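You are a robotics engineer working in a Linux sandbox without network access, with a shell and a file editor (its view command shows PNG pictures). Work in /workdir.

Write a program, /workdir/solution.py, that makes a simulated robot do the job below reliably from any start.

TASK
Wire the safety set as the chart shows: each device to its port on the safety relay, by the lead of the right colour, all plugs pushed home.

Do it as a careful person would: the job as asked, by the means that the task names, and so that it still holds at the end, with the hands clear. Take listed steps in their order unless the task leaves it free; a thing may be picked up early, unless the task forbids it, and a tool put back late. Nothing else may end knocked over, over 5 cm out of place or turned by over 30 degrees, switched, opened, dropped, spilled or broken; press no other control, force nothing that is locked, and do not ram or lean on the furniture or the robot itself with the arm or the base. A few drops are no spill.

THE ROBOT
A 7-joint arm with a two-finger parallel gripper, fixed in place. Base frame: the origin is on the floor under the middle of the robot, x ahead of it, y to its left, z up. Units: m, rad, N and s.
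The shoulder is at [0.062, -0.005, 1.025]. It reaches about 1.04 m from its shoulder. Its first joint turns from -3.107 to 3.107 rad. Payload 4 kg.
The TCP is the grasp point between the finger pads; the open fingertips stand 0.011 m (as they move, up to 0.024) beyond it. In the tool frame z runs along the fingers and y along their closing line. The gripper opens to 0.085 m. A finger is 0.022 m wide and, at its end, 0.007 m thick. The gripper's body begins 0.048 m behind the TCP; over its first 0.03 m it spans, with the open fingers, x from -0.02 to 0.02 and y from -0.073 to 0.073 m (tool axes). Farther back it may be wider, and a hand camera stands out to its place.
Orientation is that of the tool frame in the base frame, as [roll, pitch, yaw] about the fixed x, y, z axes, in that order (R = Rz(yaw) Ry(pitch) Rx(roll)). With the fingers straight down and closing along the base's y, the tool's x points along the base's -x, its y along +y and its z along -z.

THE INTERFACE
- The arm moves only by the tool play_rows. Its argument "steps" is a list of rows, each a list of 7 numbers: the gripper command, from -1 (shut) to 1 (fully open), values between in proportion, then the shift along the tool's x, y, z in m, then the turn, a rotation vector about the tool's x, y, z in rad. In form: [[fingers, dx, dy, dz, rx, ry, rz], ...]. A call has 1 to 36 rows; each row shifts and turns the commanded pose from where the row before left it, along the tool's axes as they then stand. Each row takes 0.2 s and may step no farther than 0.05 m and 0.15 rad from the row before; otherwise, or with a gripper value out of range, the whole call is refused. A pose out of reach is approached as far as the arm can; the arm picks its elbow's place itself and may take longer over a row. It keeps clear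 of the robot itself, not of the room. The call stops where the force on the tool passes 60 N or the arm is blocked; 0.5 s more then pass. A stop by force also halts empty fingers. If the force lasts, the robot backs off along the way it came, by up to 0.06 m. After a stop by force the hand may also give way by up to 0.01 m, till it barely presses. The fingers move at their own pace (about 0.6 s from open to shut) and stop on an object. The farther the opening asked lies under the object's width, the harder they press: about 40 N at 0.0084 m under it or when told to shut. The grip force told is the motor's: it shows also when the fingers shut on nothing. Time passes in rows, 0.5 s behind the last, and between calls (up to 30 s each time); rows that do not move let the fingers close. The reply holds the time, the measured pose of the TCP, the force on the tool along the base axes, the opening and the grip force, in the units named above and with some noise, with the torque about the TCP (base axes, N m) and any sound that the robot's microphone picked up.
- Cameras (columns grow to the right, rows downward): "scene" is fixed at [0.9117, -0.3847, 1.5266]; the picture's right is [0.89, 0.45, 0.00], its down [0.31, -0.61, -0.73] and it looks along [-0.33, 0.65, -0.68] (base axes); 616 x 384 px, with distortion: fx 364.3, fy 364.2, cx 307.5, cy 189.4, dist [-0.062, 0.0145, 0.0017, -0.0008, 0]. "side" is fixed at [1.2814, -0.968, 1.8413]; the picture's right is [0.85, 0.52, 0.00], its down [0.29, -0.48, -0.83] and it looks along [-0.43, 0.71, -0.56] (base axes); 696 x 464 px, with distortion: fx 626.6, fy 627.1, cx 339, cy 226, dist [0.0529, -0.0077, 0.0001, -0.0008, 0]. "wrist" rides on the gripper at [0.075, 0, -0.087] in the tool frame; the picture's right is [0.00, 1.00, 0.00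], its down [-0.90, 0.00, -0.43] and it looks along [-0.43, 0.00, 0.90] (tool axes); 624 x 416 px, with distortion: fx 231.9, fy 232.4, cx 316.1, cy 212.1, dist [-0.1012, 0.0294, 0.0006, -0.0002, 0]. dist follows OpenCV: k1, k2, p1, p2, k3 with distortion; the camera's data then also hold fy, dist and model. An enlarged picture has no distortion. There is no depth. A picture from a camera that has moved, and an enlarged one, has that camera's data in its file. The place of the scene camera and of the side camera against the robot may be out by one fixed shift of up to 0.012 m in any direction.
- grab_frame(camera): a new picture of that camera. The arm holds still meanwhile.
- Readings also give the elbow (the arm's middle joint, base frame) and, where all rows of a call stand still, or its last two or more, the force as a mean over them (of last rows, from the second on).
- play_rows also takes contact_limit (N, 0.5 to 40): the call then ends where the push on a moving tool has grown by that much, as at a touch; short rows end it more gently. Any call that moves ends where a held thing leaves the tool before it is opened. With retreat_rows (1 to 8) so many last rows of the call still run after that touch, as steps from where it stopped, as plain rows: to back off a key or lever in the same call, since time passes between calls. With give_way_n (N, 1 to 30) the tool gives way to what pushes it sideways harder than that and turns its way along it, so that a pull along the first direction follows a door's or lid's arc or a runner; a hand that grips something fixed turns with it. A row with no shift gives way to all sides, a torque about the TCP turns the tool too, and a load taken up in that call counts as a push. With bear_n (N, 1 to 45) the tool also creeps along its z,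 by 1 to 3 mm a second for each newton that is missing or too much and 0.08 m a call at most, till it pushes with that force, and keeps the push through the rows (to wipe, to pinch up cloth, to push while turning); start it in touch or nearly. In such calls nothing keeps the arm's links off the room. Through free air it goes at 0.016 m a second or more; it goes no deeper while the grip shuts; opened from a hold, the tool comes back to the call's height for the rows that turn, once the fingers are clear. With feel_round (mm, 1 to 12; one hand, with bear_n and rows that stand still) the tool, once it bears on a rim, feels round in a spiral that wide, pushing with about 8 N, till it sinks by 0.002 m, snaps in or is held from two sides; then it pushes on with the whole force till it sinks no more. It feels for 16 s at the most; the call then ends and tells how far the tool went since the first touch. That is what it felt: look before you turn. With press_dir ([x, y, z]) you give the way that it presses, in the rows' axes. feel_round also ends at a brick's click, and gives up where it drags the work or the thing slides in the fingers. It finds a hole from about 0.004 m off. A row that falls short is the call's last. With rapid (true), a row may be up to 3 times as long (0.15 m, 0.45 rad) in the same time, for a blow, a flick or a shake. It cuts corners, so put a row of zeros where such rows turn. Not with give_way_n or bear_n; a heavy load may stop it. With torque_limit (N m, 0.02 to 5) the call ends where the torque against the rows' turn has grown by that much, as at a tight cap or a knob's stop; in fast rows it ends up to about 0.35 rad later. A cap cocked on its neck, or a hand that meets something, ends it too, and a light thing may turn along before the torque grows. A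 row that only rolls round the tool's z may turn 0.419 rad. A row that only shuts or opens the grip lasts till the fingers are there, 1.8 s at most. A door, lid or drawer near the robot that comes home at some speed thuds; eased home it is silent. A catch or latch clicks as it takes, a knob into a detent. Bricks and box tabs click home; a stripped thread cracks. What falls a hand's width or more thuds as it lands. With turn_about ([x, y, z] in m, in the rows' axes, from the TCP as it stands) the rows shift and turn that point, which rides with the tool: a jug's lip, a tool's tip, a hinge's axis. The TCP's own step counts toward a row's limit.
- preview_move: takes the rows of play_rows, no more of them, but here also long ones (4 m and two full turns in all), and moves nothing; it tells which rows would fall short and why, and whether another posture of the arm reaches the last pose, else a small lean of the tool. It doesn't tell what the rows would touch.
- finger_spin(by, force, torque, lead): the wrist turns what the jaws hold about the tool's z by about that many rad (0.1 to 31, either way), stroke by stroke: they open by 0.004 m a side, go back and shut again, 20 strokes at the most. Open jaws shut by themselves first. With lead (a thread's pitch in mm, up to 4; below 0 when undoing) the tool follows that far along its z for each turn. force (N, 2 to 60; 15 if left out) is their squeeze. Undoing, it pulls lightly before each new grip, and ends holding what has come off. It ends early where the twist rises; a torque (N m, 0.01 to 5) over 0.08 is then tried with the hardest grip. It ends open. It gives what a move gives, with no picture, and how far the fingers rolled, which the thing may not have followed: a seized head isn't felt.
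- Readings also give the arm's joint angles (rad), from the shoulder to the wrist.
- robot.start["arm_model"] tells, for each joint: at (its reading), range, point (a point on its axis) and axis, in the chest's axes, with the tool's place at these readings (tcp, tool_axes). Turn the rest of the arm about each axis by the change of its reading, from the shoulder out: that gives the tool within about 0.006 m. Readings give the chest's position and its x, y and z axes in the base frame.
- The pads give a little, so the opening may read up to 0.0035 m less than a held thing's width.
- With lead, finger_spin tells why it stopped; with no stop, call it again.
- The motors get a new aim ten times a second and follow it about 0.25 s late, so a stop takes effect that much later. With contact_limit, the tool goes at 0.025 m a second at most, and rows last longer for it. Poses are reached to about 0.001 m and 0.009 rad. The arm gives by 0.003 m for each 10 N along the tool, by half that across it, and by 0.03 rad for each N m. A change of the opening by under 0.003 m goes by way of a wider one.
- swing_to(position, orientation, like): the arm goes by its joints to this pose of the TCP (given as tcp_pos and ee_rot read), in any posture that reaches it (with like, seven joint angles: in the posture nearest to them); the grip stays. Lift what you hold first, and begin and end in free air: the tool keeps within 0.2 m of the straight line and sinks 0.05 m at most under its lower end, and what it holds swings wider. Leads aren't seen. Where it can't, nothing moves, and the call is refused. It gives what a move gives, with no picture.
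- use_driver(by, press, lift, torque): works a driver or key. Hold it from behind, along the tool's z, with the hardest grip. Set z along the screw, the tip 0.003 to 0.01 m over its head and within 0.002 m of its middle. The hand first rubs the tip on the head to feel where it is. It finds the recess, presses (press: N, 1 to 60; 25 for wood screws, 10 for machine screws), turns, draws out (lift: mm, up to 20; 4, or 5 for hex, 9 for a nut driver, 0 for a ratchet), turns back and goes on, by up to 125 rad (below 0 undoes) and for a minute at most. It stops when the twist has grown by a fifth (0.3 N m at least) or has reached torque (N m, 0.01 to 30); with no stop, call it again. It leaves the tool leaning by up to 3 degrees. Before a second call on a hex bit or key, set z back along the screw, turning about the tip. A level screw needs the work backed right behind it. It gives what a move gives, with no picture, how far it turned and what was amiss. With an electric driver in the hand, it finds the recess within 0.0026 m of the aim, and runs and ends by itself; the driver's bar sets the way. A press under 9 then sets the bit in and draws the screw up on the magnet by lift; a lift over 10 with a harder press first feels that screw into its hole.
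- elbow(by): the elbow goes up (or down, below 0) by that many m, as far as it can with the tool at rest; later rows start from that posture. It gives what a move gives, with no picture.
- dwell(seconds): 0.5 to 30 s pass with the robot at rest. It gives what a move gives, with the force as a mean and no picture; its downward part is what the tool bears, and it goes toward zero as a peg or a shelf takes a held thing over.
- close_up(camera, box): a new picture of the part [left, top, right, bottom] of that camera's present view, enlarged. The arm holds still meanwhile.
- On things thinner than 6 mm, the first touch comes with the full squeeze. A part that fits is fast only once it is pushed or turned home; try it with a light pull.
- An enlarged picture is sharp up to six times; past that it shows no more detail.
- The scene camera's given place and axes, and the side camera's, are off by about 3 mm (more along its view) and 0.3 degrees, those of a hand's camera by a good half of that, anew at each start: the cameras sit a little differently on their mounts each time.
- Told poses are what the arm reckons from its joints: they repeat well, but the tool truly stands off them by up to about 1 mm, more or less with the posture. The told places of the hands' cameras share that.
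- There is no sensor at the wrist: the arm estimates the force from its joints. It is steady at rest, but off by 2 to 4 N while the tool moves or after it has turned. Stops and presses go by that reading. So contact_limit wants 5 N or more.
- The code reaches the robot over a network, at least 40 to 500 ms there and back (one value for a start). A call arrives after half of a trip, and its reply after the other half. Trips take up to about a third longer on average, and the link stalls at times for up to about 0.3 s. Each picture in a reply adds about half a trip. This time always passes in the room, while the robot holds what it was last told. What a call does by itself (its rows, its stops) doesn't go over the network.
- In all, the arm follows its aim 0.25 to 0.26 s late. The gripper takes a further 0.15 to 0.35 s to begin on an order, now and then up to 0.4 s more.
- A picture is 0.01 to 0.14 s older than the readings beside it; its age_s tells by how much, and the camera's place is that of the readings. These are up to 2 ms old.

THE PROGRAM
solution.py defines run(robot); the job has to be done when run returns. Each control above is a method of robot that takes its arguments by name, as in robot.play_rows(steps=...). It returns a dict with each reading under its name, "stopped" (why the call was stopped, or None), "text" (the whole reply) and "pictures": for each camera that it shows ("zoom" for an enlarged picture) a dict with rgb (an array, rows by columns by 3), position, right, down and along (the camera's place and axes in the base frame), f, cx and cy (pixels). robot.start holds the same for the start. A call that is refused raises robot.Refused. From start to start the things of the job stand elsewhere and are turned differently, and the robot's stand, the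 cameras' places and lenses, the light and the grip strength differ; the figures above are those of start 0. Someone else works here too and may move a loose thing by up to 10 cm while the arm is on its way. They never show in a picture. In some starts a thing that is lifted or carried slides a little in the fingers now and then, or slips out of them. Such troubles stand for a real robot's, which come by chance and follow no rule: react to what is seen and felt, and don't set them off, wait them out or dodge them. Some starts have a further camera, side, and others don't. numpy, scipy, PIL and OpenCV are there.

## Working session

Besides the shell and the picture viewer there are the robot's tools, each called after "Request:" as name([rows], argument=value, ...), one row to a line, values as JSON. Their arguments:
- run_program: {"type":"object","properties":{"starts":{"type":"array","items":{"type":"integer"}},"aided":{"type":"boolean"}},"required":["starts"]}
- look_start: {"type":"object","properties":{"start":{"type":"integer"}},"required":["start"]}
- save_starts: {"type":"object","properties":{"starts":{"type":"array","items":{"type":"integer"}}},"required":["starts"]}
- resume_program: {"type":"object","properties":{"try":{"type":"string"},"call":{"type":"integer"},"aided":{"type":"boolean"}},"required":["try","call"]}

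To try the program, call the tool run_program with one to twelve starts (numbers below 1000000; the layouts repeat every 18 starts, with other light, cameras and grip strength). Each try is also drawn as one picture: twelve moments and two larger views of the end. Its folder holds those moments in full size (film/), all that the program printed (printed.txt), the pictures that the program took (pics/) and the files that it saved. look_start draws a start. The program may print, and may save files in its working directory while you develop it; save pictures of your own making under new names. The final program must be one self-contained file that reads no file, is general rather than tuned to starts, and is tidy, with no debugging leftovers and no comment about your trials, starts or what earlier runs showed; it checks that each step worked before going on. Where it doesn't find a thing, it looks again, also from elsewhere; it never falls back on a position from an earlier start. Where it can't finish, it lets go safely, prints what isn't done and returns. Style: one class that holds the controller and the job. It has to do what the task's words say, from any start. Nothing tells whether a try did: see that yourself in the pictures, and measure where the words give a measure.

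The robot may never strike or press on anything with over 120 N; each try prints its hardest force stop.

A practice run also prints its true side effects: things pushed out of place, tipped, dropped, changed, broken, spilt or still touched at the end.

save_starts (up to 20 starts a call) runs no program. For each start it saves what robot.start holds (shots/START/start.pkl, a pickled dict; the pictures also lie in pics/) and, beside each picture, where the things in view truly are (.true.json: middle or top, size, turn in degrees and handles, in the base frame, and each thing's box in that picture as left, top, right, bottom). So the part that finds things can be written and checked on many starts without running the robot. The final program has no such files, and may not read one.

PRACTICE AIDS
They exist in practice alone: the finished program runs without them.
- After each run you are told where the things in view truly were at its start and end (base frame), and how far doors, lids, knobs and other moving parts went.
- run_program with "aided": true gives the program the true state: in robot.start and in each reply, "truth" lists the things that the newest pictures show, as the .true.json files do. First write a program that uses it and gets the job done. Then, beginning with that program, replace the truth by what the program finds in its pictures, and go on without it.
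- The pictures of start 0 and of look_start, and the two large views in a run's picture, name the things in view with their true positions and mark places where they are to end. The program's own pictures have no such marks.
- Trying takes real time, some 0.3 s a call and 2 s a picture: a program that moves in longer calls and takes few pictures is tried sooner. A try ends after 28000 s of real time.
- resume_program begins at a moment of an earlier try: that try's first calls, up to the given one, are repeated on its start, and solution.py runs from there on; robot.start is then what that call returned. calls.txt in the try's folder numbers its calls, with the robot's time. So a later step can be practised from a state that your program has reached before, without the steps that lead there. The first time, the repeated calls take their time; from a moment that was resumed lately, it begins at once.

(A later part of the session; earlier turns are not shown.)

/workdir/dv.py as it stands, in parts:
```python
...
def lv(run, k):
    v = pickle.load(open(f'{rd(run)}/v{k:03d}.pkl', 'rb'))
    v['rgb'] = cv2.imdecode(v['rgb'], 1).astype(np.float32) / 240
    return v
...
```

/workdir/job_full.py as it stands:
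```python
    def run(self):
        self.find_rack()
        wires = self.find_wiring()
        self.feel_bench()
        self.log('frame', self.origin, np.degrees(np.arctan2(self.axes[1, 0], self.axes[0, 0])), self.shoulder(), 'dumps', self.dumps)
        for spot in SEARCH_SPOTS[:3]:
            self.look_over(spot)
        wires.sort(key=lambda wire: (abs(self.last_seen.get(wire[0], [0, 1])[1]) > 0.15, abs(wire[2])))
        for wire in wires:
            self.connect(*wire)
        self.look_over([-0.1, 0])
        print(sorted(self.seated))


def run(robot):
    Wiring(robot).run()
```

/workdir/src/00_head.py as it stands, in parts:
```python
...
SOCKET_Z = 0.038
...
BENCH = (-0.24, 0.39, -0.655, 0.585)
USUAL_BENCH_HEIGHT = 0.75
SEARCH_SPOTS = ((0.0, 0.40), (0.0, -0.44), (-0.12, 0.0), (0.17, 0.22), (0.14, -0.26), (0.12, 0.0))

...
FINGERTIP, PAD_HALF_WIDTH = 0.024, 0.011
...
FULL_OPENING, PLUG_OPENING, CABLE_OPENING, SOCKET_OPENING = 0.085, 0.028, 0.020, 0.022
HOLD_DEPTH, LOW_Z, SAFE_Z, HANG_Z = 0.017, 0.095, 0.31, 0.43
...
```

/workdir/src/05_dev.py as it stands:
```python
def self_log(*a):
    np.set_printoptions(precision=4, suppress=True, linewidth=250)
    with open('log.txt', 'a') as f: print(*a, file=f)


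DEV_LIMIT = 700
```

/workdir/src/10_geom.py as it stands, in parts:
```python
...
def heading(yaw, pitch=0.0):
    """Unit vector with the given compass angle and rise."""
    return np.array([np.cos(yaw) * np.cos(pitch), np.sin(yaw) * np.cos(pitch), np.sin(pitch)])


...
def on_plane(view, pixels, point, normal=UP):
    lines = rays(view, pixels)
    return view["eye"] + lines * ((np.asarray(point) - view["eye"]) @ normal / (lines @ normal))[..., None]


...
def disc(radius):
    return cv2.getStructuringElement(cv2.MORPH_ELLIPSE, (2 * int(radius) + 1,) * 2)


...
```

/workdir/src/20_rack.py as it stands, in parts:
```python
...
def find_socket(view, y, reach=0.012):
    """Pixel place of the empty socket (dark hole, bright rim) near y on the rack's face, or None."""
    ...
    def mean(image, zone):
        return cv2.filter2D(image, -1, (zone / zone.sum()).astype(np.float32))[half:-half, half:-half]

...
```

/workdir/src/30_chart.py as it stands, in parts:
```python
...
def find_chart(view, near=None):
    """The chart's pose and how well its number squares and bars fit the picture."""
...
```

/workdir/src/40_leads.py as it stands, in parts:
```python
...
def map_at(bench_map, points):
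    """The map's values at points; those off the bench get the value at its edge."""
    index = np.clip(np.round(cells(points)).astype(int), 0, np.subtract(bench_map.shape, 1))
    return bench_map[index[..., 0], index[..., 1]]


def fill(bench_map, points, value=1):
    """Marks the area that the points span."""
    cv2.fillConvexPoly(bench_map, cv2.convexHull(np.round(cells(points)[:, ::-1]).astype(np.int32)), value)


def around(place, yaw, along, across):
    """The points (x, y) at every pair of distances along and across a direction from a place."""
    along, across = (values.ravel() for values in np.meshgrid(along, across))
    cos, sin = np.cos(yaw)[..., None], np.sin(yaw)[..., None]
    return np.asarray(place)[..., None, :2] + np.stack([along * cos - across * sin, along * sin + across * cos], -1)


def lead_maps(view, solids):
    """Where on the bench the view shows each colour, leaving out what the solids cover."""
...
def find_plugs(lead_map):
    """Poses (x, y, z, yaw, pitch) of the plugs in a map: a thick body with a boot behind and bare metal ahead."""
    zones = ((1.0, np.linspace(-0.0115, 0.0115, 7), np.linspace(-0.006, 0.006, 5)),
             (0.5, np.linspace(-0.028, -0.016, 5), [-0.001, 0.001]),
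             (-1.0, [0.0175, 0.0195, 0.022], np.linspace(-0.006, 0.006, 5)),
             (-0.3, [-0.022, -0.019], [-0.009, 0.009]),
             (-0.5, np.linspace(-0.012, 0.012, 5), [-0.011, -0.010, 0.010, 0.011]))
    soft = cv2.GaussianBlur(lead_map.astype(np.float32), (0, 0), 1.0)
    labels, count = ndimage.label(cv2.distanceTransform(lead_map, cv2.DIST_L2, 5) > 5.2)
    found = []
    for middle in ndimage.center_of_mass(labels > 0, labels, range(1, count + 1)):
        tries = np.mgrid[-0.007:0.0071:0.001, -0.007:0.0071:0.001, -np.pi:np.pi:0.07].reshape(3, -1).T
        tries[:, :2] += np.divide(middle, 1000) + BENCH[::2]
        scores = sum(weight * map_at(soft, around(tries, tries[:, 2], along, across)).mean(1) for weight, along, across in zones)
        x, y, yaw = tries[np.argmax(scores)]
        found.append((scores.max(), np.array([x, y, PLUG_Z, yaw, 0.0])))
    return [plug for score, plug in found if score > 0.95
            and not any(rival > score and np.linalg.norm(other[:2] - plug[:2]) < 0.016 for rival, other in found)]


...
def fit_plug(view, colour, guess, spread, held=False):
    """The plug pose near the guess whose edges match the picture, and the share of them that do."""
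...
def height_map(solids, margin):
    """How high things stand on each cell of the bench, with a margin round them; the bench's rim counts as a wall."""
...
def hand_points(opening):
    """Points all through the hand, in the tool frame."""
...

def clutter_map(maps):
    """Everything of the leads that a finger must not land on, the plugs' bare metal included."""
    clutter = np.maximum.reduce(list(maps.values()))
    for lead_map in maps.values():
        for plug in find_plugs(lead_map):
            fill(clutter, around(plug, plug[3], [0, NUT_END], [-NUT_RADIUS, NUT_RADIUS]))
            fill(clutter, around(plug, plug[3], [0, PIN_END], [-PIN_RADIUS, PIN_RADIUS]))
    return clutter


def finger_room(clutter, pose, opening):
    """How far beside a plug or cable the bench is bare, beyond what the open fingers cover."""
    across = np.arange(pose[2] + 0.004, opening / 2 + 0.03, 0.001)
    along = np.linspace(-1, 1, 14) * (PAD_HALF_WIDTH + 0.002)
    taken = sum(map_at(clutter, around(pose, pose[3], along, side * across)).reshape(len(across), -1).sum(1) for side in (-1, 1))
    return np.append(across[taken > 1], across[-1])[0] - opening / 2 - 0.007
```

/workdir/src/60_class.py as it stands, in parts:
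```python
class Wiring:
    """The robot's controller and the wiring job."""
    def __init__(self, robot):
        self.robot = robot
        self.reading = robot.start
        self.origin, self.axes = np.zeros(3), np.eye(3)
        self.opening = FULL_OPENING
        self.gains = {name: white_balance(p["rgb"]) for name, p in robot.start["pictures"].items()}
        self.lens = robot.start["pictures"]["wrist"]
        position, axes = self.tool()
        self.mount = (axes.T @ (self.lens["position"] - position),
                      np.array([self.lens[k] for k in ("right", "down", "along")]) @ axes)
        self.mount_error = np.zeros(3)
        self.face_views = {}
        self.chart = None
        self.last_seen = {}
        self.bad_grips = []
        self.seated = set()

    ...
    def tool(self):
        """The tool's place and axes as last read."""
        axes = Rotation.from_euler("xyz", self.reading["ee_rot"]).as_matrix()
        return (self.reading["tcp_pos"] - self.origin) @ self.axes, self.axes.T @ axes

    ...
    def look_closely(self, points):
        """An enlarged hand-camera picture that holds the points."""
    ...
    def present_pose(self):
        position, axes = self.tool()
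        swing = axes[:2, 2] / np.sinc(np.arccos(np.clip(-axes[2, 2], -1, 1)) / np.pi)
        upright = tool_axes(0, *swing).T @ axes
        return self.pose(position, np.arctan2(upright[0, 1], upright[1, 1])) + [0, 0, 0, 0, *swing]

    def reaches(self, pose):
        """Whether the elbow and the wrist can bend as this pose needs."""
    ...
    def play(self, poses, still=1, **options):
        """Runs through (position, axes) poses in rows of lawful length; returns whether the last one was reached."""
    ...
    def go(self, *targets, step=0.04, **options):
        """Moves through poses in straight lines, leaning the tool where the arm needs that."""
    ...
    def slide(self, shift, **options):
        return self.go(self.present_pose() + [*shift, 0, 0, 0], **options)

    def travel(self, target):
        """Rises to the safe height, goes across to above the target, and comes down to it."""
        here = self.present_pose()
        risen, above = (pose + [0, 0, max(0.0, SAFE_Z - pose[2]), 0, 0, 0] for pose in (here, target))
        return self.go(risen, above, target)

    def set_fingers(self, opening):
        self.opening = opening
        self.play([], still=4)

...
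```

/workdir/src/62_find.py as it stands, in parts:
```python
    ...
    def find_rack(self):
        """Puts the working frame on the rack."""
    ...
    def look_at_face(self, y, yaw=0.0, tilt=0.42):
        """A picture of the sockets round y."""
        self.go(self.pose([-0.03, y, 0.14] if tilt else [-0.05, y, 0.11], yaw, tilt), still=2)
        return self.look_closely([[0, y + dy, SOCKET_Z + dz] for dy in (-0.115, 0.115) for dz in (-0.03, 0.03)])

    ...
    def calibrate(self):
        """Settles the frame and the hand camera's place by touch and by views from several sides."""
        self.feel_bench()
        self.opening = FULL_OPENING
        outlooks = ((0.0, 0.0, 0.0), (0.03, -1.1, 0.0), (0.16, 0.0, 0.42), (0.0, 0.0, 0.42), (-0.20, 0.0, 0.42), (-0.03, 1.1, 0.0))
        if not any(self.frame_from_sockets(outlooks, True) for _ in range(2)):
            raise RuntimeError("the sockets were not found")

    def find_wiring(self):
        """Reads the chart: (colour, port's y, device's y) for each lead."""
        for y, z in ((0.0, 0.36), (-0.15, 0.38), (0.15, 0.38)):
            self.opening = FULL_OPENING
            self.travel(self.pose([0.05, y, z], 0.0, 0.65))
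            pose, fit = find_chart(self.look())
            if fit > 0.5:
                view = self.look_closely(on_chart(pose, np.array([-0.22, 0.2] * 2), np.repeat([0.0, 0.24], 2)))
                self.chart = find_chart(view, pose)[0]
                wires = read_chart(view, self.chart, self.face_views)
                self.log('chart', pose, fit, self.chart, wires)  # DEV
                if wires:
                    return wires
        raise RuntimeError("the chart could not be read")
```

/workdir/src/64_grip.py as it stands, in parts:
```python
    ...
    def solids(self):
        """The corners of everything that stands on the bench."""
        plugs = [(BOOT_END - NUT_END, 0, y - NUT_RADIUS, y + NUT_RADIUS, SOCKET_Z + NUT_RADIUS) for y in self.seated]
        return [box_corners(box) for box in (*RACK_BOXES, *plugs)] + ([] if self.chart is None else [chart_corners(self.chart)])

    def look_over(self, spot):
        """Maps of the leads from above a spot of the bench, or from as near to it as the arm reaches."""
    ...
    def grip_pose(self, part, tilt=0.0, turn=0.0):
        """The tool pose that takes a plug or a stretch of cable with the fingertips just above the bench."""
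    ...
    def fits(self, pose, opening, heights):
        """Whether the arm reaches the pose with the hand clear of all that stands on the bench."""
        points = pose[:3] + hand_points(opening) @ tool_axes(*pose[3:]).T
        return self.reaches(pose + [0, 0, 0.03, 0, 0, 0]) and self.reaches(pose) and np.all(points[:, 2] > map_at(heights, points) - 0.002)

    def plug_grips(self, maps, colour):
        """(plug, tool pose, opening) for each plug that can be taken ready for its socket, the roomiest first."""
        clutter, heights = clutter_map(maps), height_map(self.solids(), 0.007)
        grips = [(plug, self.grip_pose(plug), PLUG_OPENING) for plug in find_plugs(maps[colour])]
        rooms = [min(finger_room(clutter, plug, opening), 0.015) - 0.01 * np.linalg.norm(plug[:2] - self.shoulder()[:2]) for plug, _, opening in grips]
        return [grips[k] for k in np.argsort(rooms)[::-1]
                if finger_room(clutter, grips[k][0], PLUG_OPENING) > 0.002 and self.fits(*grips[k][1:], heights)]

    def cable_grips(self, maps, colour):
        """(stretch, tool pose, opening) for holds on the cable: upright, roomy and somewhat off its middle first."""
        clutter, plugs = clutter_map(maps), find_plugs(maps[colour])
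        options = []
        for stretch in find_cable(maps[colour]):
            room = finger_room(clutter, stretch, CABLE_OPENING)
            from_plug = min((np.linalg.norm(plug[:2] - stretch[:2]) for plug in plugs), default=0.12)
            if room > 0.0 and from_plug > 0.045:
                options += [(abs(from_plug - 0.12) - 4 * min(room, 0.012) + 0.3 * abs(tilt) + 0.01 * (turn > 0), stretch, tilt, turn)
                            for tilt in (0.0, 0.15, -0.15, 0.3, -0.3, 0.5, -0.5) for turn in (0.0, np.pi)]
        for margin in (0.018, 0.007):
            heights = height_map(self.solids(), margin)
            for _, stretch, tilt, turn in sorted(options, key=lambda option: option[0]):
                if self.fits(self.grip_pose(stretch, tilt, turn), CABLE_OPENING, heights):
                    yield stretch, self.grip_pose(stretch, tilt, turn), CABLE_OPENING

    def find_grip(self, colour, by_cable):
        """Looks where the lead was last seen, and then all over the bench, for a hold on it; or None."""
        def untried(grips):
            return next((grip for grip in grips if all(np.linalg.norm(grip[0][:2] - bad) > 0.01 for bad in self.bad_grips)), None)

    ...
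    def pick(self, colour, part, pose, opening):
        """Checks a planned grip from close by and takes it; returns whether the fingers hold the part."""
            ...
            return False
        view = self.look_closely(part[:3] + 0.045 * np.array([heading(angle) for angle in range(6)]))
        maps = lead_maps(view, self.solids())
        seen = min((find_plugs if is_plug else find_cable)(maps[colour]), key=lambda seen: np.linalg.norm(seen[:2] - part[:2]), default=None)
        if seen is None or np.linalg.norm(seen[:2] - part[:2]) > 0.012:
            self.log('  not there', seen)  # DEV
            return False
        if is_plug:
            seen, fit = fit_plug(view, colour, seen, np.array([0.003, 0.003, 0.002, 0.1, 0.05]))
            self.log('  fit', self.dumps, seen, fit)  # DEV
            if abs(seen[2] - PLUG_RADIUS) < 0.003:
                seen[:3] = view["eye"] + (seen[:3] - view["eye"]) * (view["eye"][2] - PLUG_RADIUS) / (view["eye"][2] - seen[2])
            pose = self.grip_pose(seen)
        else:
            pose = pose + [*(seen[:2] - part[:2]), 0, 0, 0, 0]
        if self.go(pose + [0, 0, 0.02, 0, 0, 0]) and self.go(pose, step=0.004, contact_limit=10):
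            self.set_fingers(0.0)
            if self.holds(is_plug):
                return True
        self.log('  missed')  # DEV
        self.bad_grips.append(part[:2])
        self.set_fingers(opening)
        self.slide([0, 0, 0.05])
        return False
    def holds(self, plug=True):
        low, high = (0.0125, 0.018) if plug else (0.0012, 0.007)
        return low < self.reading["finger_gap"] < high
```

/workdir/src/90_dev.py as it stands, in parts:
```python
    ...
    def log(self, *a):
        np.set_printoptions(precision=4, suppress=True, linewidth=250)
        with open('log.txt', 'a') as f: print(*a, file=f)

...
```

```bash
cd /workdir; python3 - <<'E'
s=open('src/60_class.py').read()
s=s.replace("self.seated = set()","self.seated = {}")
open('src/60_class.py','w').write(s)
s=open('src/64_grip.py').read()
a=s.index('    def plug_grips'); b=s.index('    def cable_grips')
s=s[:a]+'''    def plug_grips(self, maps, colour):
        """Grips (plug, tool pose, opening) that hold a plug ready for its socket, the roomiest first.

        Where a cable lies under the fingers, they stop short above it.
        """
        heights, options = height_map(self.solids(), 0.007), []
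        clutter, bulky = clutter_maps(maps)
        for plug in find_plugs(maps[colour]):
            room = min(finger_room(clutter, plug, PLUG_OPENING), 0.015)
            pose = self.grip_pose(plug) + [0, 0, 0.0 if room > 0.001 else 2 * CABLE_RADIUS, 0, 0, 0]
            if finger_room(bulky, plug, PLUG_OPENING) > 0.004 and self.fits(pose, PLUG_OPENING, heights):
                options.append((0.02 * np.linalg.norm(plug[:2] - self.shoulder()[:2]) - room, plug, pose))
        return [(plug, pose, PLUG_OPENING) for _, plug, pose in sorted(options, key=lambda option: option[0])]

'''+s[b:]
s=s.replace("clutter, plugs = clutter_map(maps), find_plugs(maps[colour])","(clutter, _), plugs = clutter_maps(maps), find_plugs(maps[colour])")
s=s.replace('''"""(stretch, tool pose, opening) for holds on the cable:''','''"""Grips (stretch, tool pose, opening) on the cable:''')
s=s.replace("if all(np.linalg.norm(grip[0][:2] - bad) > 0.01 for bad in self.bad_grips)), None)","if sum(np.linalg.norm(grip[0][:2] - bad) < 0.012 for bad in self.bad_grips) < 2), None)")
s=s.replace("        self.opening = FULL_OPENING\n        for spot in","        for spot in")
s=s.replace('''            if abs(seen[2] - PLUG_RADIUS) < 0.003:
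                seen[:3] = view["eye"] + (seen[:3] - view["eye"]) * (view["eye"][2] - PLUG_RADIUS) / (view["eye"][2] - seen[2])
            pose = self.grip_pose(seen)
''','''            if fit < 0.5:
                self.bad_grips.append(part[:2])
                return False
            height = max(pose[2], seen[2] + HOLD_DEPTH - 0.001)
            pose = self.pose([*(seen[:2] - 0.0005 * heading(seen[3])[:2]), height], seen[3])
''').replace("np.array([0.003, 0.003, 0.002, 0.1, 0.05])","np.array([0.005, 0.005, 0.005, 0.1, 0.1])")
s=s.replace("self.go(pose + [0, 0, 0.02, 0, 0, 0]) and self.go(pose, step=0.004, contact_limit=10)","self.go(pose + [0, 0, 0.018, 0, 0, 0]) and self.go(pose, step=0.005, contact_limit=10)")
open('src/64_grip.py','w').write(s)
s=open('src/40_leads.py').read()
a=s.index('def clutter_map'); b=s.index('def finger_room')
s=s[:a]+'''def clutter_maps(maps):
    """Where anything of the leads lies, and where their plugs do, the bare metal included."""
    clutter = np.maximum.reduce(list(maps.values()))
    bulky = np.maximum.reduce([cv2.morphologyEx(lead_map, cv2.MORPH_OPEN, disc(6)) for lead_map in maps.values()])
    for lead_map in maps.values():
        for plug in find_plugs(lead_map):
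            fill(bulky, around(plug, plug[3], [0, NUT_END], [-NUT_RADIUS, NUT_RADIUS]))
            fill(bulky, around(plug, plug[3], [0, PIN_END], [-PIN_RADIUS, PIN_RADIUS]))
    return clutter | bulky, bulky


'''+s[b:]
s=s.replace('''        tries = np.mgrid[-0.007:0.0071:0.001, -0.007:0.0071:0.001, -np.pi:np.pi:0.07].reshape(3, -1).T
        tries[:, :2] += np.divide(middle, 1000) + BENCH[::2]
        scores = sum(weight * map_at(soft, around(tries, tries[:, 2], along, across)).mean(1) for weight, along, across in zones)
        x, y, yaw = tries[np.argmax(scores)]
''','''        x, y, yaw = *(np.divide(middle, 1000) + BENCH[::2]), 0.0
        for shift, turns in ((0.002, np.arange(-np.pi, np.pi, 0.2)), (0.0005, np.linspace(-0.15, 0.15, 11))):
            tries = np.stack(np.meshgrid(x + shift * np.arange(-3, 4), y + shift * np.arange(-3, 4), yaw + turns), -1).reshape(-1, 3)
            scores = sum(weight * map_at(soft, around(tries, tries[:, 2], along, across)).mean(1) for weight, along, across in zones)
            x, y, yaw = tries[np.argmax(scores)]
''')
open('src/40_leads.py','w').write(s)
s=open('src/62_find.py').read()
s=s.replace('''            self.opening = FULL_OPENING
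            self.travel(self.pose([0.05''','''            self.travel(self.pose([0.05''')
open('src/62_find.py','w').write(s)
E
cat > src/66_wire.py <<'E'
    # ------------------------------------------------------------ laying a lead out

    def best_landing(self, maps, colour, spots):
        """Of the (x, y) spots in front of the rack, the index of the best one to lay a plug on: bare and in easy reach."""
        clutter = np.maximum.reduce([lead_map for other, lead_map in maps.items() if other != colour])
        room = cv2.distanceTransform(1 - clutter, cv2.DIST_L2, 5) / 1000

        def merit(spot):
            reached = all(self.reaches(self.pose([spot[0] + dx, spot[1], FINGERTIP], 0.0)) for dx in (-0.05, 0.04))
            nearby = around(spot, np.array(0.0), np.linspace(-0.02, 0.02, 5), np.linspace(-0.02, 0.02, 5))
            return 0.1 * reached + np.minimum(map_at(room, nearby), 0.06).mean() - 0.4 * abs(spot[0] - LANDING_X)

        return int(np.argmax([merit(spot) for spot in spots]))

    def lift_clear(self, target):
        """Lifts the held lead till it hangs free, and carries it round the rack's end to the target."""
        here = self.present_pose()
        x, y = here[:2]
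        if x > -0.03:
            y = max(y, 0.32) if y > 0 else min(y, -0.39)
        way = [np.array([*here[:2], 0.24, *here[3:]]), np.array([x, y, 0.27, *here[3:]]), self.pose([min(x, -0.1), y, HANG_Z], here[3])]
        return self.slide([0, 0, 0.04], step=0.01) and self.go(*way, target, step=0.03, still=5)

    def lay_out(self, landing, y):
        """Sets the free plug of a lead, held by the other, down on the landing, and draws the lead to the socket at y."""
        end = self.pose([-0.06, y, LOW_Z], 0.0)
        toward = np.arctan2(*(end[:2] - landing)[::-1])
        start = landing + 0.035 * heading(toward)[:2]
        touch = self.pose([*start, 0.39], toward)
        return (self.lift_clear(self.pose([*start, HANG_Z], toward))
                and self.go(touch, self.pose((touch[:3] + end[:3]) / 2, toward), end, step=0.02))

    def bring_forward(self, landing):
        """Lays a lead, held by its cable, down in front of the rack with its plugs near the landing."""
        end = landing - [0, np.sign(landing[1]) * 0.22]
        if self.lift_clear(self.pose([*landing, HANG_Z], 0.0)):
            self.go(self.pose([*landing, 0.31], 0.0), self.pose([*end, 0.06], 0.0), step=0.02)
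        self.set_fingers(PLUG_OPENING)

    def put_down(self, side):
        """Lays a held plug down before the rack, pointing to that side, and opens the fingers."""
        x, y, z = self.tool()[0]
        if self.reading["finger_gap"] > 0.001 and self.go(self.pose([min(x, -0.05), y, max(z, LOW_Z)], self.present_pose()[3]), step=0.015):
            self.go(self.pose([LANDING_X, y + side * 0.04, LOW_Z], side * np.pi / 2), step=0.015)
            self.slide([0, 0, 0.034 - self.tool()[0][2]], step=0.005, contact_limit=8)
        self.set_fingers(PLUG_OPENING)

    # ------------------------------------------------------------ plugging in

    def sight_socket(self, colour, y):
        """The pose of the plug in the fingers (None if it isn't made out) and the place of the socket, from one picture."""
        position, axes = self.tool()
        guess = np.array([*position + HOLD_DEPTH * axes[:, 2], self.present_pose()[3], np.arcsin(-axes[2, 0])])
        view = self.look_closely([guess[:3] + [-0.035, 0, 0], guess[:3] + [0.062, 0, 0]])
        plug, fit = None, 0.55
        for shift in (0.0, 0.004, -0.004, 0.008, -0.008, 0.012):
            found = fit_plug(view, colour, guess + [shift, 0, 0, 0, 0], np.array([0.01, 0.003, 0.008, 0.03, 0.15]), held=True)
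            plug, fit = max((plug, fit), found, key=lambda option: option[1])
            if fit > 0.9:
                break
        socket, pixel = np.array([0.0, y, SOCKET_Z]), find_socket(view, y, 0.004)
        if pixel is not None:
            socket = (socket + on_plane(view, pixel, socket, heading(0))) / 2
        self.log('  held', self.dumps, None if plug is None else np.round((plug - guess) * 1000, 1), round(fit, 2), 'socket', pixel is not None and np.round((socket - [0, y, SOCKET_Z]) * 2000, 1))  # DEV
        return plug, socket

    def plug_in(self, colour, y):
        """Pushes the held plug home in the socket at y and lets go of it; returns False if it is still to be let go."""
        for dither in (0.0, 0.001, -0.001):
            self.go(self.pose([-PIN_END - 0.016, y, SOCKET_Z + HOLD_DEPTH], 0.0), step=0.015)
            plug, socket = self.sight_socket(colour, y) if self.holds() else (None, None)
            if plug is None:
                return False
            position, axes = self.tool()
            level = Rotation.from_euler("zy", [-plug[3], plug[4]]).as_matrix()
            home = socket + [-NUT_END, 0, dither] + level @ (position - plug[:3]), level @ axes
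            hand = home[0] + hand_points(2 * PLUG_RADIUS) @ home[1].T
            if abs(plug[4]) > 0.3 or np.any(hand[:, 2] < map_at(height_map(self.solids(), 0.002), hand)):
                return False
            for _ in range(2):
                self.play([(home[0] - [PIN_END - NUT_END + 0.004, 0, 0], home[1])])
            self.slide([PIN_END - NUT_END + 0.010, 0, 0], step=0.002, contact_limit=22)
            short = home[0][0] - self.tool()[0][0]
            self.log('  push', colour, y, 'short', round(short * 1000, 1), 'snap' in self.reading["text"])  # DEV
            if short < 0.0025 and self.holds():
                self.set_fingers(SOCKET_OPENING)
                self.slide([0, 0, LOW_Z - self.tool()[0][2]], step=0.01)
                self.inspect(self.look_closely([[-0.06, y, SOCKET_Z], [0.015, y, SOCKET_Z]]), colour, y)
                return True
            self.slide([short - 0.02, 0, 0], step=0.004)
        return False

    def inspect(self, view, colour, y):
        """Notes how far the plug of that colour stands out of the socket at y, or that it isn't there."""
        home = np.array([-NUT_END, y, SOCKET_Z, 0.0, 0.0])
        plug, fit = max((fit_plug(view, colour, home - [out, 0, 0, 0, 0], np.array([0.01, 0.002, 0.0005, 0.05, 0.03]), held=True)
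                         for out in (0.0, 0.006)), key=lambda found: found[1])
        self.log('  inspect', self.dumps, colour, y, np.round((plug - home) * 1000, 1), round(fit, 2))  # DEV
        self.seated.pop(y, None)
        if fit > 0.5:
            self.seated[y] = home[0] - plug[0]

    def pull_out(self, y):
        """Takes hold of the plug in the socket at y and draws it out."""
        pose = self.pose([-NUT_END - self.seated[y], y, SOCKET_Z + HOLD_DEPTH], 0.0)
        self.opening = SOCKET_OPENING
        if self.travel(pose + [0, 0, 0.03, 0, 0, 0]) and self.go(pose, step=0.005, contact_limit=10):
            self.set_fingers(0.0)
            if self.holds():
                del self.seated[y]
                return self.slide([-0.025, 0, 0], step=0.004)
        self.set_fingers(SOCKET_OPENING)
        return False

    # ------------------------------------------------------------ the job

    def connect_first(self, colour, port, device, holding=False):
        """Plugs one end of a loose lead in, with the other laid out beyond the second socket."""
        side = np.sign(device - port)
        if not holding:
            self.front = self.look_over([-0.12, 0.0])
        ways = [(x, y + sign * LAID_LENGTH, y, sign) for x in LANDING_X + np.arange(-0.03, 0.031, 0.01) for y, sign in ((port, side), (device, -side))]
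        *landing, y, sign = ways[self.best_landing(self.front, colour, np.array(ways)[:, :2])]
        self.log('first', colour, np.round(landing, 3), y)  # DEV
        grip = holding or self.find_grip(colour, by_cable=True)
        if not holding and not (grip and self.pick(colour, *grip)):
            return
        if self.holds():
            self.last_seen[colour] = np.array(landing)
            if not (self.lay_out(np.array(landing), y) and self.plug_in(colour, y)):
                self.put_down(-sign)
        else:
            spots = np.array([(LANDING_X, y) for y in np.arange(-0.44, 0.41, 0.02) if abs(y) > 0.15])
            self.last_seen[colour] = spots[self.best_landing(self.front, colour, spots)]
            self.log('forward', self.last_seen[colour])  # DEV
            self.bring_forward(self.last_seen[colour])

    def connect_second(self, colour, first, second):
        """Plugs in the free end of a lead that is in the socket at first; returns False if there is no hold on it."""
        self.log('second', colour, second)  # DEV
        grip = self.find_grip(colour, by_cable=False)
        if grip and self.pick(colour, *grip):
            here = self.present_pose()
            if not (self.go(np.array([*here[:2], LOW_Z, *here[3:]]), self.pose([-0.06, second, LOW_Z], 0.0), step=0.015)
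                    and self.plug_in(colour, second)):
                self.put_down(np.sign(second - first))
        return bool(grip)

    def is_home(self, y):
        return self.seated.get(y, 1.0) < 0.002

    def connect(self, colour, port, device):
        """Works on one lead till both its plugs are home, or the tries are used up."""
        for _ in range(DEV_TRIES):
            filled = [y for y in (port, device) if y in self.seated]
            loose = [y for y in filled if not self.is_home(y)]
            if loose:
                if self.pull_out(loose[0]) and not self.plug_in(colour, loose[0]):
                    self.put_down(np.sign(2 * loose[0] - port - device))
            elif not filled:
                self.connect_first(colour, port, device)
            elif len(filled) == 1 and not self.connect_second(colour, filled[0], port + device - filled[0]):
                if self.pull_out(filled[0]):
                    self.connect_first(colour, port, device, holding=True)

E
sed -i 's/elif len(filled) == 1 and not self.connect_second(colour, filled\[0\], port + device - filled\[0\]):/elif len(filled) == 1 and not self.connect_second(colour, filled[0], device if filled == [port] else port):/' src/66_wire.py
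cat > src/95_job.py <<'E'
    def inspect_all(self, wires):
        self.travel(self.pose([-0.03, 0.0, 0.2], 0.0))
        self.opening = FULL_OPENING
        for middle in (0.0, 0.177, -0.21):
            view = self.look_at_face(middle)
            for colour, *sockets in wires:
                for y in sockets:
                    if abs(y - middle) < 0.08:
                        self.inspect(view, colour, y)

    def run(self):
        self.find_rack()
        self.calibrate()
        wires = self.find_wiring()
        self.log('frame', self.origin, np.degrees(np.arctan2(self.axes[1, 0], self.axes[0, 0])), self.shoulder(), 'dumps', self.dumps)
        self.opening = PLUG_OPENING
        for spot in SEARCH_SPOTS[:2]:
            self.look_over(spot)
        wires.sort(key=lambda wire: (abs(self.last_seen.get(wire[0], [0, 1])[1]) > 0.15, abs(wire[2])))
        for wire in wires:
            self.connect(*wire)
        self.inspect_all(wires)
        self.look_over([-0.1, 0])
        print({y: round(d * 1000, 1) for y, d in self.seated.items()})


def run(robot):
    Wiring(robot).run()
E
python3 - <<'E'
s=open('/workdir/src/00_head.py').read()
s=s.replace("SEARCH_SPOTS =","LANDING_X, LAID_LENGTH = -0.11, 0.32\nSEARCH_SPOTS =")
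open('/workdir/src/00_head.py','w').write(s)
s=open('/workdir/src/95_job.py').read()
s=s.replace("(abs(self.last_seen.get(wire[0], [0, 1])[1]) > 0.15,","(abs(self.last_seen.get(wire[0], [0, 0])[1]) > 0.2,").replace("SEARCH_SPOTS[:2]","SEARCH_SPOTS[:3]")
open('/workdir/src/95_job.py','w').write(s)
E
sed -i 's/DEV_LIMIT = 700/DEV_LIMIT, DEV_TRIES = 560, 4/' src/05_dev.py; rm job_full.py; ./build.sh
cat > t11.py <<'E'
# offline check of the grip planner on the survey views
from dv import *
import time
class W(Wiring):
    def __init__(s,v,chart): s.sh=v['shoulder']; s.chart=chart; s.seated={}; s.bad_grips=[]
    def shoulder(s): return s.sh
for st in (3,8,12,14,15,17):
    w=W(lv((12,st),11),find_chart(lv((12,st),10))[0])
    for k,cols in ((11,('red','blue')),(12,('orange',)),(13,('yellow','green'))):
        t=time.time();maps=lead_maps(lv((12,st),k),w.solids())
        for c in cols:
            g=w.plug_grips(maps,c)
            print(st,c,len(g),np.round(g[0][1],3) if g else ('cable',np.round(next(w.cable_grips(maps,c),[0,0])[1],3)),round(time.time()-t,1))
E
python3 t11.py
```

```text
3 red 0 ('cable', array([0.111, 0.331, 0.025, 3.296, 0.148, 0.023])) 1.4
3 blue 0 ('cable', array([-0.067,  0.453,  0.024,  3.487, -0.   , -0.   ])) 2.1
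3 orange 1 [-0.064  0.142  0.025  1.568  0.     0.   ] 0.9
3 yellow 2 [-0.037 -0.336  0.025  0.058  0.     0.   ] 0.8
3 green 0 ('cable', array([ 0.012, -0.603,  0.026, -3.429,  0.479, -0.142])) 2.3
8 red 0 ('cable', array([ 0.074,  0.283,  0.025, -1.98 , -0.06 , -0.138])) 1.6
8 blue 0 ('cable', array([ 0.071,  0.407,  0.024,  2.994, -0.   ,  0.   ])) 2.6
8 orange 2 [-0.083  0.188  0.025  1.538  0.     0.   ] 1.2
8 yellow 0 ('cable', array([ 0.027, -0.421,  0.024, -2.529, -0.   , -0.   ])) 1.2
8 green 0 ('cable', array([-0.025, -0.461,  0.024, -3.236, -0.   ,  0.   ])) 1.9
12 red 0 ('cable', array([0.025, 0.334, 0.025, 3.389, 0.145, 0.037])) 1.3
12 blue 0 ('cable', array([-0.148,  0.444,  0.024,  3.378, -0.   , -0.   ])) 2.2
12 orange 1 [-0.125 -0.163  0.025 -1.772  0.     0.   ] 1.0
12 yellow 1 [ 0.079 -0.412  0.025 -0.202  0.     0.   ] 0.8
12 green 0 ('cable', array([-0.038, -0.479,  0.024, -2.92 , -0.   , -0.   ])) 1.6
14 red 1 [-0.061  0.328  0.025  0.598  0.     0.   ] 0.8
14 blue 1 [ 0.016  0.405  0.025 -0.432  0.     0.   ] 1.2
14 orange 2 [-0.079 -0.157  0.025 -1.342  0.     0.   ] 0.8
14 yellow 1 [ 0.048 -0.403  0.025  0.118  0.     0.   ] 0.8
14 green 2 [-0.054 -0.503  0.025  0.348  0.     0.   ] 1.2
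15 red 0 ('cable', array([ 0.034,  0.365,  0.024,  2.967, -0.   ,  0.   ])) 1.3
15 blue 0 ('cable', array([-0.03 ,  0.466,  0.024,  2.445, -0.   ,  0.   ])) 2.1
15 orange 2 [-0.12   0.121  0.025  1.688  0.     0.   ] 0.9
15 yellow 0 ('cable', np.int64(0)) 1.6
15 green 0 ('cable', array([-0.126, -0.482,  0.024,  2.696, -0.   ,  0.   ])) 2.5
17 red 2 [ 0.185  0.298  0.025 -0.032  0.     0.   ] 0.9
17 blue 0 ('cable', array([ 0.055,  0.428,  0.024,  3.475, -0.   , -0.   ])) 1.7
17 orange 1 [-0.17  -0.184  0.025 -1.852  0.     0.   ] 0.8
17 yellow 0 ('cable', array([ 0.107, -0.393,  0.024,  2.904, -0.   ,  0.   ])) 1.3
17 green 0 ('cable', array([ 0.016, -0.431,  0.024,  2.721, -0.   ,  0.   ])) 2.2
```

```bash
cd /workdir && ls && wc -l src/*.py && cat src/00_head.py src/05_dev.py src/10_geom.py
```

```text
__pycache__
base.py
build.sh
dev.py
dv.py
mont.py
pics
runs
shots
solution.py
src
start0
t1.py
t10.py
t11.py
t2.py
t3.py
t4.py
t5.py
t6.py
t7.py
t8.py
t9.py
   60 src/00_head.py
    8 src/05_dev.py
   95 src/10_geom.py
   58 src/20_rack.py
   84 src/30_chart.py
  168 src/40_leads.py
  159 src/60_class.py
   93 src/62_find.py
  119 src/64_grip.py
  165 src/66_wire.py
   26 src/90_dev.py
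   28 src/95_job.py
 1063 total
"""Wires the safety set as its chart shows.

The program finds the rack of devices, reads the chart, and then takes the leads one by one:
it grips a plug, lays the lead out in front of the rack, pushes the plug into its relay port,
and does the same with the other plug at the device.

Most places are in the rack's frame: the origin is on the table under the relay's middle port,
x points into the rack, y along it to the left and z up. Lengths are in metres.
"""
import cv2
import numpy as np
from scipy import ndimage
from scipy.optimize import least_squares, linear_sum_assignment, minimize
from scipy.spatial.transform import Rotation

# The rack: sockets along its face, and its parts as boxes (x0, x1, y0, y1, top).
PORT_Y = (0.072, 0.036, 0.0, -0.036, -0.072)
DEVICE_Y = (0.212, 0.142, -0.142, -0.210, -0.278)
SOCKET_Z = 0.038
RELAY_LENGTH, RELAY_DEPTH, RACK_TOP = 0.200, 0.094, 0.058
RACK_BOXES = ((0.0, 0.094, -0.100, 0.100, 0.060), (0.0, 0.084, -0.308, 0.242, 0.060),
              (-0.006, 0.100, -0.316, 0.250, 0.004),
              (0.050, 0.080, 0.126, 0.158, 0.182), (0.050, 0.080, 0.196, 0.228, 0.182),
              (0.046, 0.080, -0.164, -0.120, 0.092), (0.040, 0.080, -0.230, -0.190, 0.122),
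              (0.035, 0.084, -0.303, -0.253, 0.097))
BENCH = (-0.24, 0.39, -0.655, 0.585)
USUAL_BENCH_HEIGHT = 0.75
LANDING_X, LAID_LENGTH = -0.11, 0.32
SEARCH_SPOTS = ((0.0, 0.40), (0.0, -0.44), (-0.12, 0.0), (0.17, 0.22), (0.14, -0.26), (0.12, 0.0))

# The chart: a leaning board with a row for each device (name, coloured bar, port number).
CHART_LEAN, CHART_WIDTH, CHART_HEIGHT = np.radians(60), 0.42, 0.305
CHART_ROWS = (0.207, 0.163, 0.118, 0.074, 0.030)
CHART_NAME, CHART_BAR, CHART_NUMBER = (-0.205, -0.036), (-0.030, 0.118), (0.128, 0.179)

# A plug, measured forwards from the middle of its coloured body, and its cable.
PLUG_RADIUS, NUT_RADIUS, PIN_RADIUS, CABLE_RADIUS = 0.0075, 0.0080, 0.0039, 0.0021
PLUG_Z, BOOT_RADII = 0.0078, (0.0043, 0.00345)
BOOT_END, BODY_END, NUT_END, PIN_END = -0.0245, 0.0135, 0.0226, 0.0336

# The arm, and the hand as boxes in the tool frame (x0, x1, half width, whether it widens with the opening, z0, z1).
UPPER_ARM, FOREARM, TOOL_LENGTH = 0.4208, 0.3144, 0.3095
WRIST_REACH = (0.262, 0.715)
WRIST_BEND = 1.88
FREE_ROLL_MIDDLE = 0.5
FINGERTIP, PAD_HALF_WIDTH = 0.024, 0.011
HAND_BOXES = ((-0.011, 0.011, 0.007, True, -0.013, 0.024), (-0.007, 0.007, 0.0135, True, -0.020, 0.0175),
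              (-0.014, 0.014, 0.029, True, -0.040, -0.017), (-0.019, 0.019, 0.056, False, -0.050, -0.022),
              (-0.020, 0.020, 0.068, False, -0.100, -0.050), (-0.052, 0.040, 0.038, False, -0.130, -0.075),
              (0.040, 0.097, 0.046, False, -0.130, -0.084), (-0.048, 0.076, 0.048, False, -0.200, -0.130),
              (-0.048, 0.048, 0.048, False, -0.340, -0.200))

# Finger openings, and heights of the TCP.
FULL_OPENING, PLUG_OPENING, CABLE_OPENING, SOCKET_OPENING = 0.085, 0.028, 0.020, 0.022
HOLD_DEPTH, LOW_Z, SAFE_Z, HANG_Z = 0.017, 0.095, 0.31, 0.43

HUES = {"red": (340, 10), "orange": (10, 34), "yellow": (34, 70), "green": (95, 175), "blue": (195, 250)}
UP = np.array([0.0, 0.0, 1.0])


def self_log(*a):
    np.set_printoptions(precision=4, suppress=True, linewidth=250)
    with open('log.txt', 'a') as f: print(*a, file=f)


DEV_LIMIT, DEV_TRIES = 560, 4


# ---------------------------------------------------------------- geometry

def turn_z(angle):
    return Rotation.from_euler("z", angle).as_matrix()


def heading(yaw, pitch=0.0):
    """Unit vector with the given compass angle and rise."""
    return np.array([np.cos(yaw) * np.cos(pitch), np.sin(yaw) * np.cos(pitch), np.sin(pitch)])


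def tool_axes(yaw, swing_x=0.0, swing_y=0.0):
    """Fingers down and hand camera looking towards yaw; then the fingertips swung along x and y by those angles."""
    return Rotation.from_rotvec([swing_y, -swing_x, 0]).as_matrix() @ turn_z(yaw) @ np.diag([-1.0, 1.0, -1.0])


def wrap(angle):
    return (angle + np.pi) % (2 * np.pi) - np.pi


def box_corners(box):
    x0, x1, y0, y1, top = box
    return np.array([[x, y, z] for x in (x0, x1) for y in (y0, y1) for z in (0.0, top)])


def project(view, points):
    """Pixel places of points; NaN for those behind the camera or far outside its field."""
    q = (np.asarray(points) - view["eye"]) @ view["axes"].T
    depth = np.where(q[..., 2] > 1e-3, q[..., 2], np.nan)
    x, y = q[..., 0] / depth, q[..., 1] / depth
    if "dist" in view:
        k1, k2, p1, p2, k3 = view["dist"]
        r2 = np.where(x * x + y * y < 4.0, x * x + y * y, np.nan)
        k = 1 + r2 * (k1 + r2 * (k2 + r2 * k3))
        x, y = x * k + 2 * p1 * x * y + p2 * (r2 + 2 * x * x), y * k + p1 * (r2 + 2 * y * y) + 2 * p2 * x * y
    return np.stack([view["cx"] + view["f"] * x, view["cy"] + view.get("fy", view["f"]) * y], -1)


def rays(view, pixels):
    """Unit lines of sight through pixels."""
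    pixels = np.asarray(pixels, float)
    xy = (pixels - [view["cx"], view["cy"]]) / [view["f"], view.get("fy", view["f"])]
    if "dist" in view:
        xy = cv2.undistortPoints(xy.reshape(-1, 1, 2), np.eye(3), np.array(view["dist"], float)).reshape(xy.shape)
    lines = xy @ view["axes"][:2] + view["axes"][2]
    return lines / np.linalg.norm(lines, axis=-1, keepdims=True)


def on_plane(view, pixels, point, normal=UP):
    lines = rays(view, pixels)
    return view["eye"] + lines * ((np.asarray(point) - view["eye"]) @ normal / (lines @ normal))[..., None]


def sample(view, points, image=None):
    """The picture (or an image of its size) as it falls on a grid of points; zero outside it."""
    pixels = np.nan_to_num(project(view, points), nan=-9.0).astype(np.float32)
    return cv2.remap(view["rgb"] if image is None else image, pixels[..., 0], pixels[..., 1], cv2.INTER_LINEAR)


def grid(origin, down, right, rows, columns):
    """Points origin + i * down + j * right."""
    i, j = np.mgrid[:rows, :columns]
    return np.asarray(origin) + i[..., None] * np.asarray(down) + j[..., None] * np.asarray(right)


def disc(radius):
    return cv2.getStructuringElement(cv2.MORPH_ELLIPSE, (2 * int(radius) + 1,) * 2)


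# ---------------------------------------------------------------- colours

def white_balance(rgb):
    """Channel gains that make the greyish part of a picture grey."""
    pixels = rgb.reshape(-1, 3)[::7].astype(np.float32)
    pixels = pixels[pixels.sum(1) > np.percentile(pixels.sum(1), 40)]
    shares = pixels / pixels.mean(1, keepdims=True)
    greyish = np.ptp(shares, axis=1) < 0.3
    return 1 / np.median(shares[greyish] if greyish.sum() > 100 else shares, axis=0)


def colour_mask(rgb, colour, saturation=0.4):
    hue, sat, value = cv2.split(cv2.cvtColor(rgb, cv2.COLOR_RGB2HSV))
    low, high = HUES[colour]
    return (((hue - low) % 360 < (high - low) % 360) & (sat > saturation) & (value * sat > 0.05)).astype(np.uint8)


def tint(rgb, colour):
    """How strongly each pixel shows the colour."""
    hue, saturation, value = cv2.split(cv2.cvtColor(rgb, cv2.COLOR_RGB2HSV))
    low, high = HUES[colour]
    half = (high - low) % 360 / 2
    off_hue = np.abs((hue - low - half + 180) % 360 - 180)
    return saturation * value * np.clip((half + 6 - off_hue) / 6, 0, 1)
```

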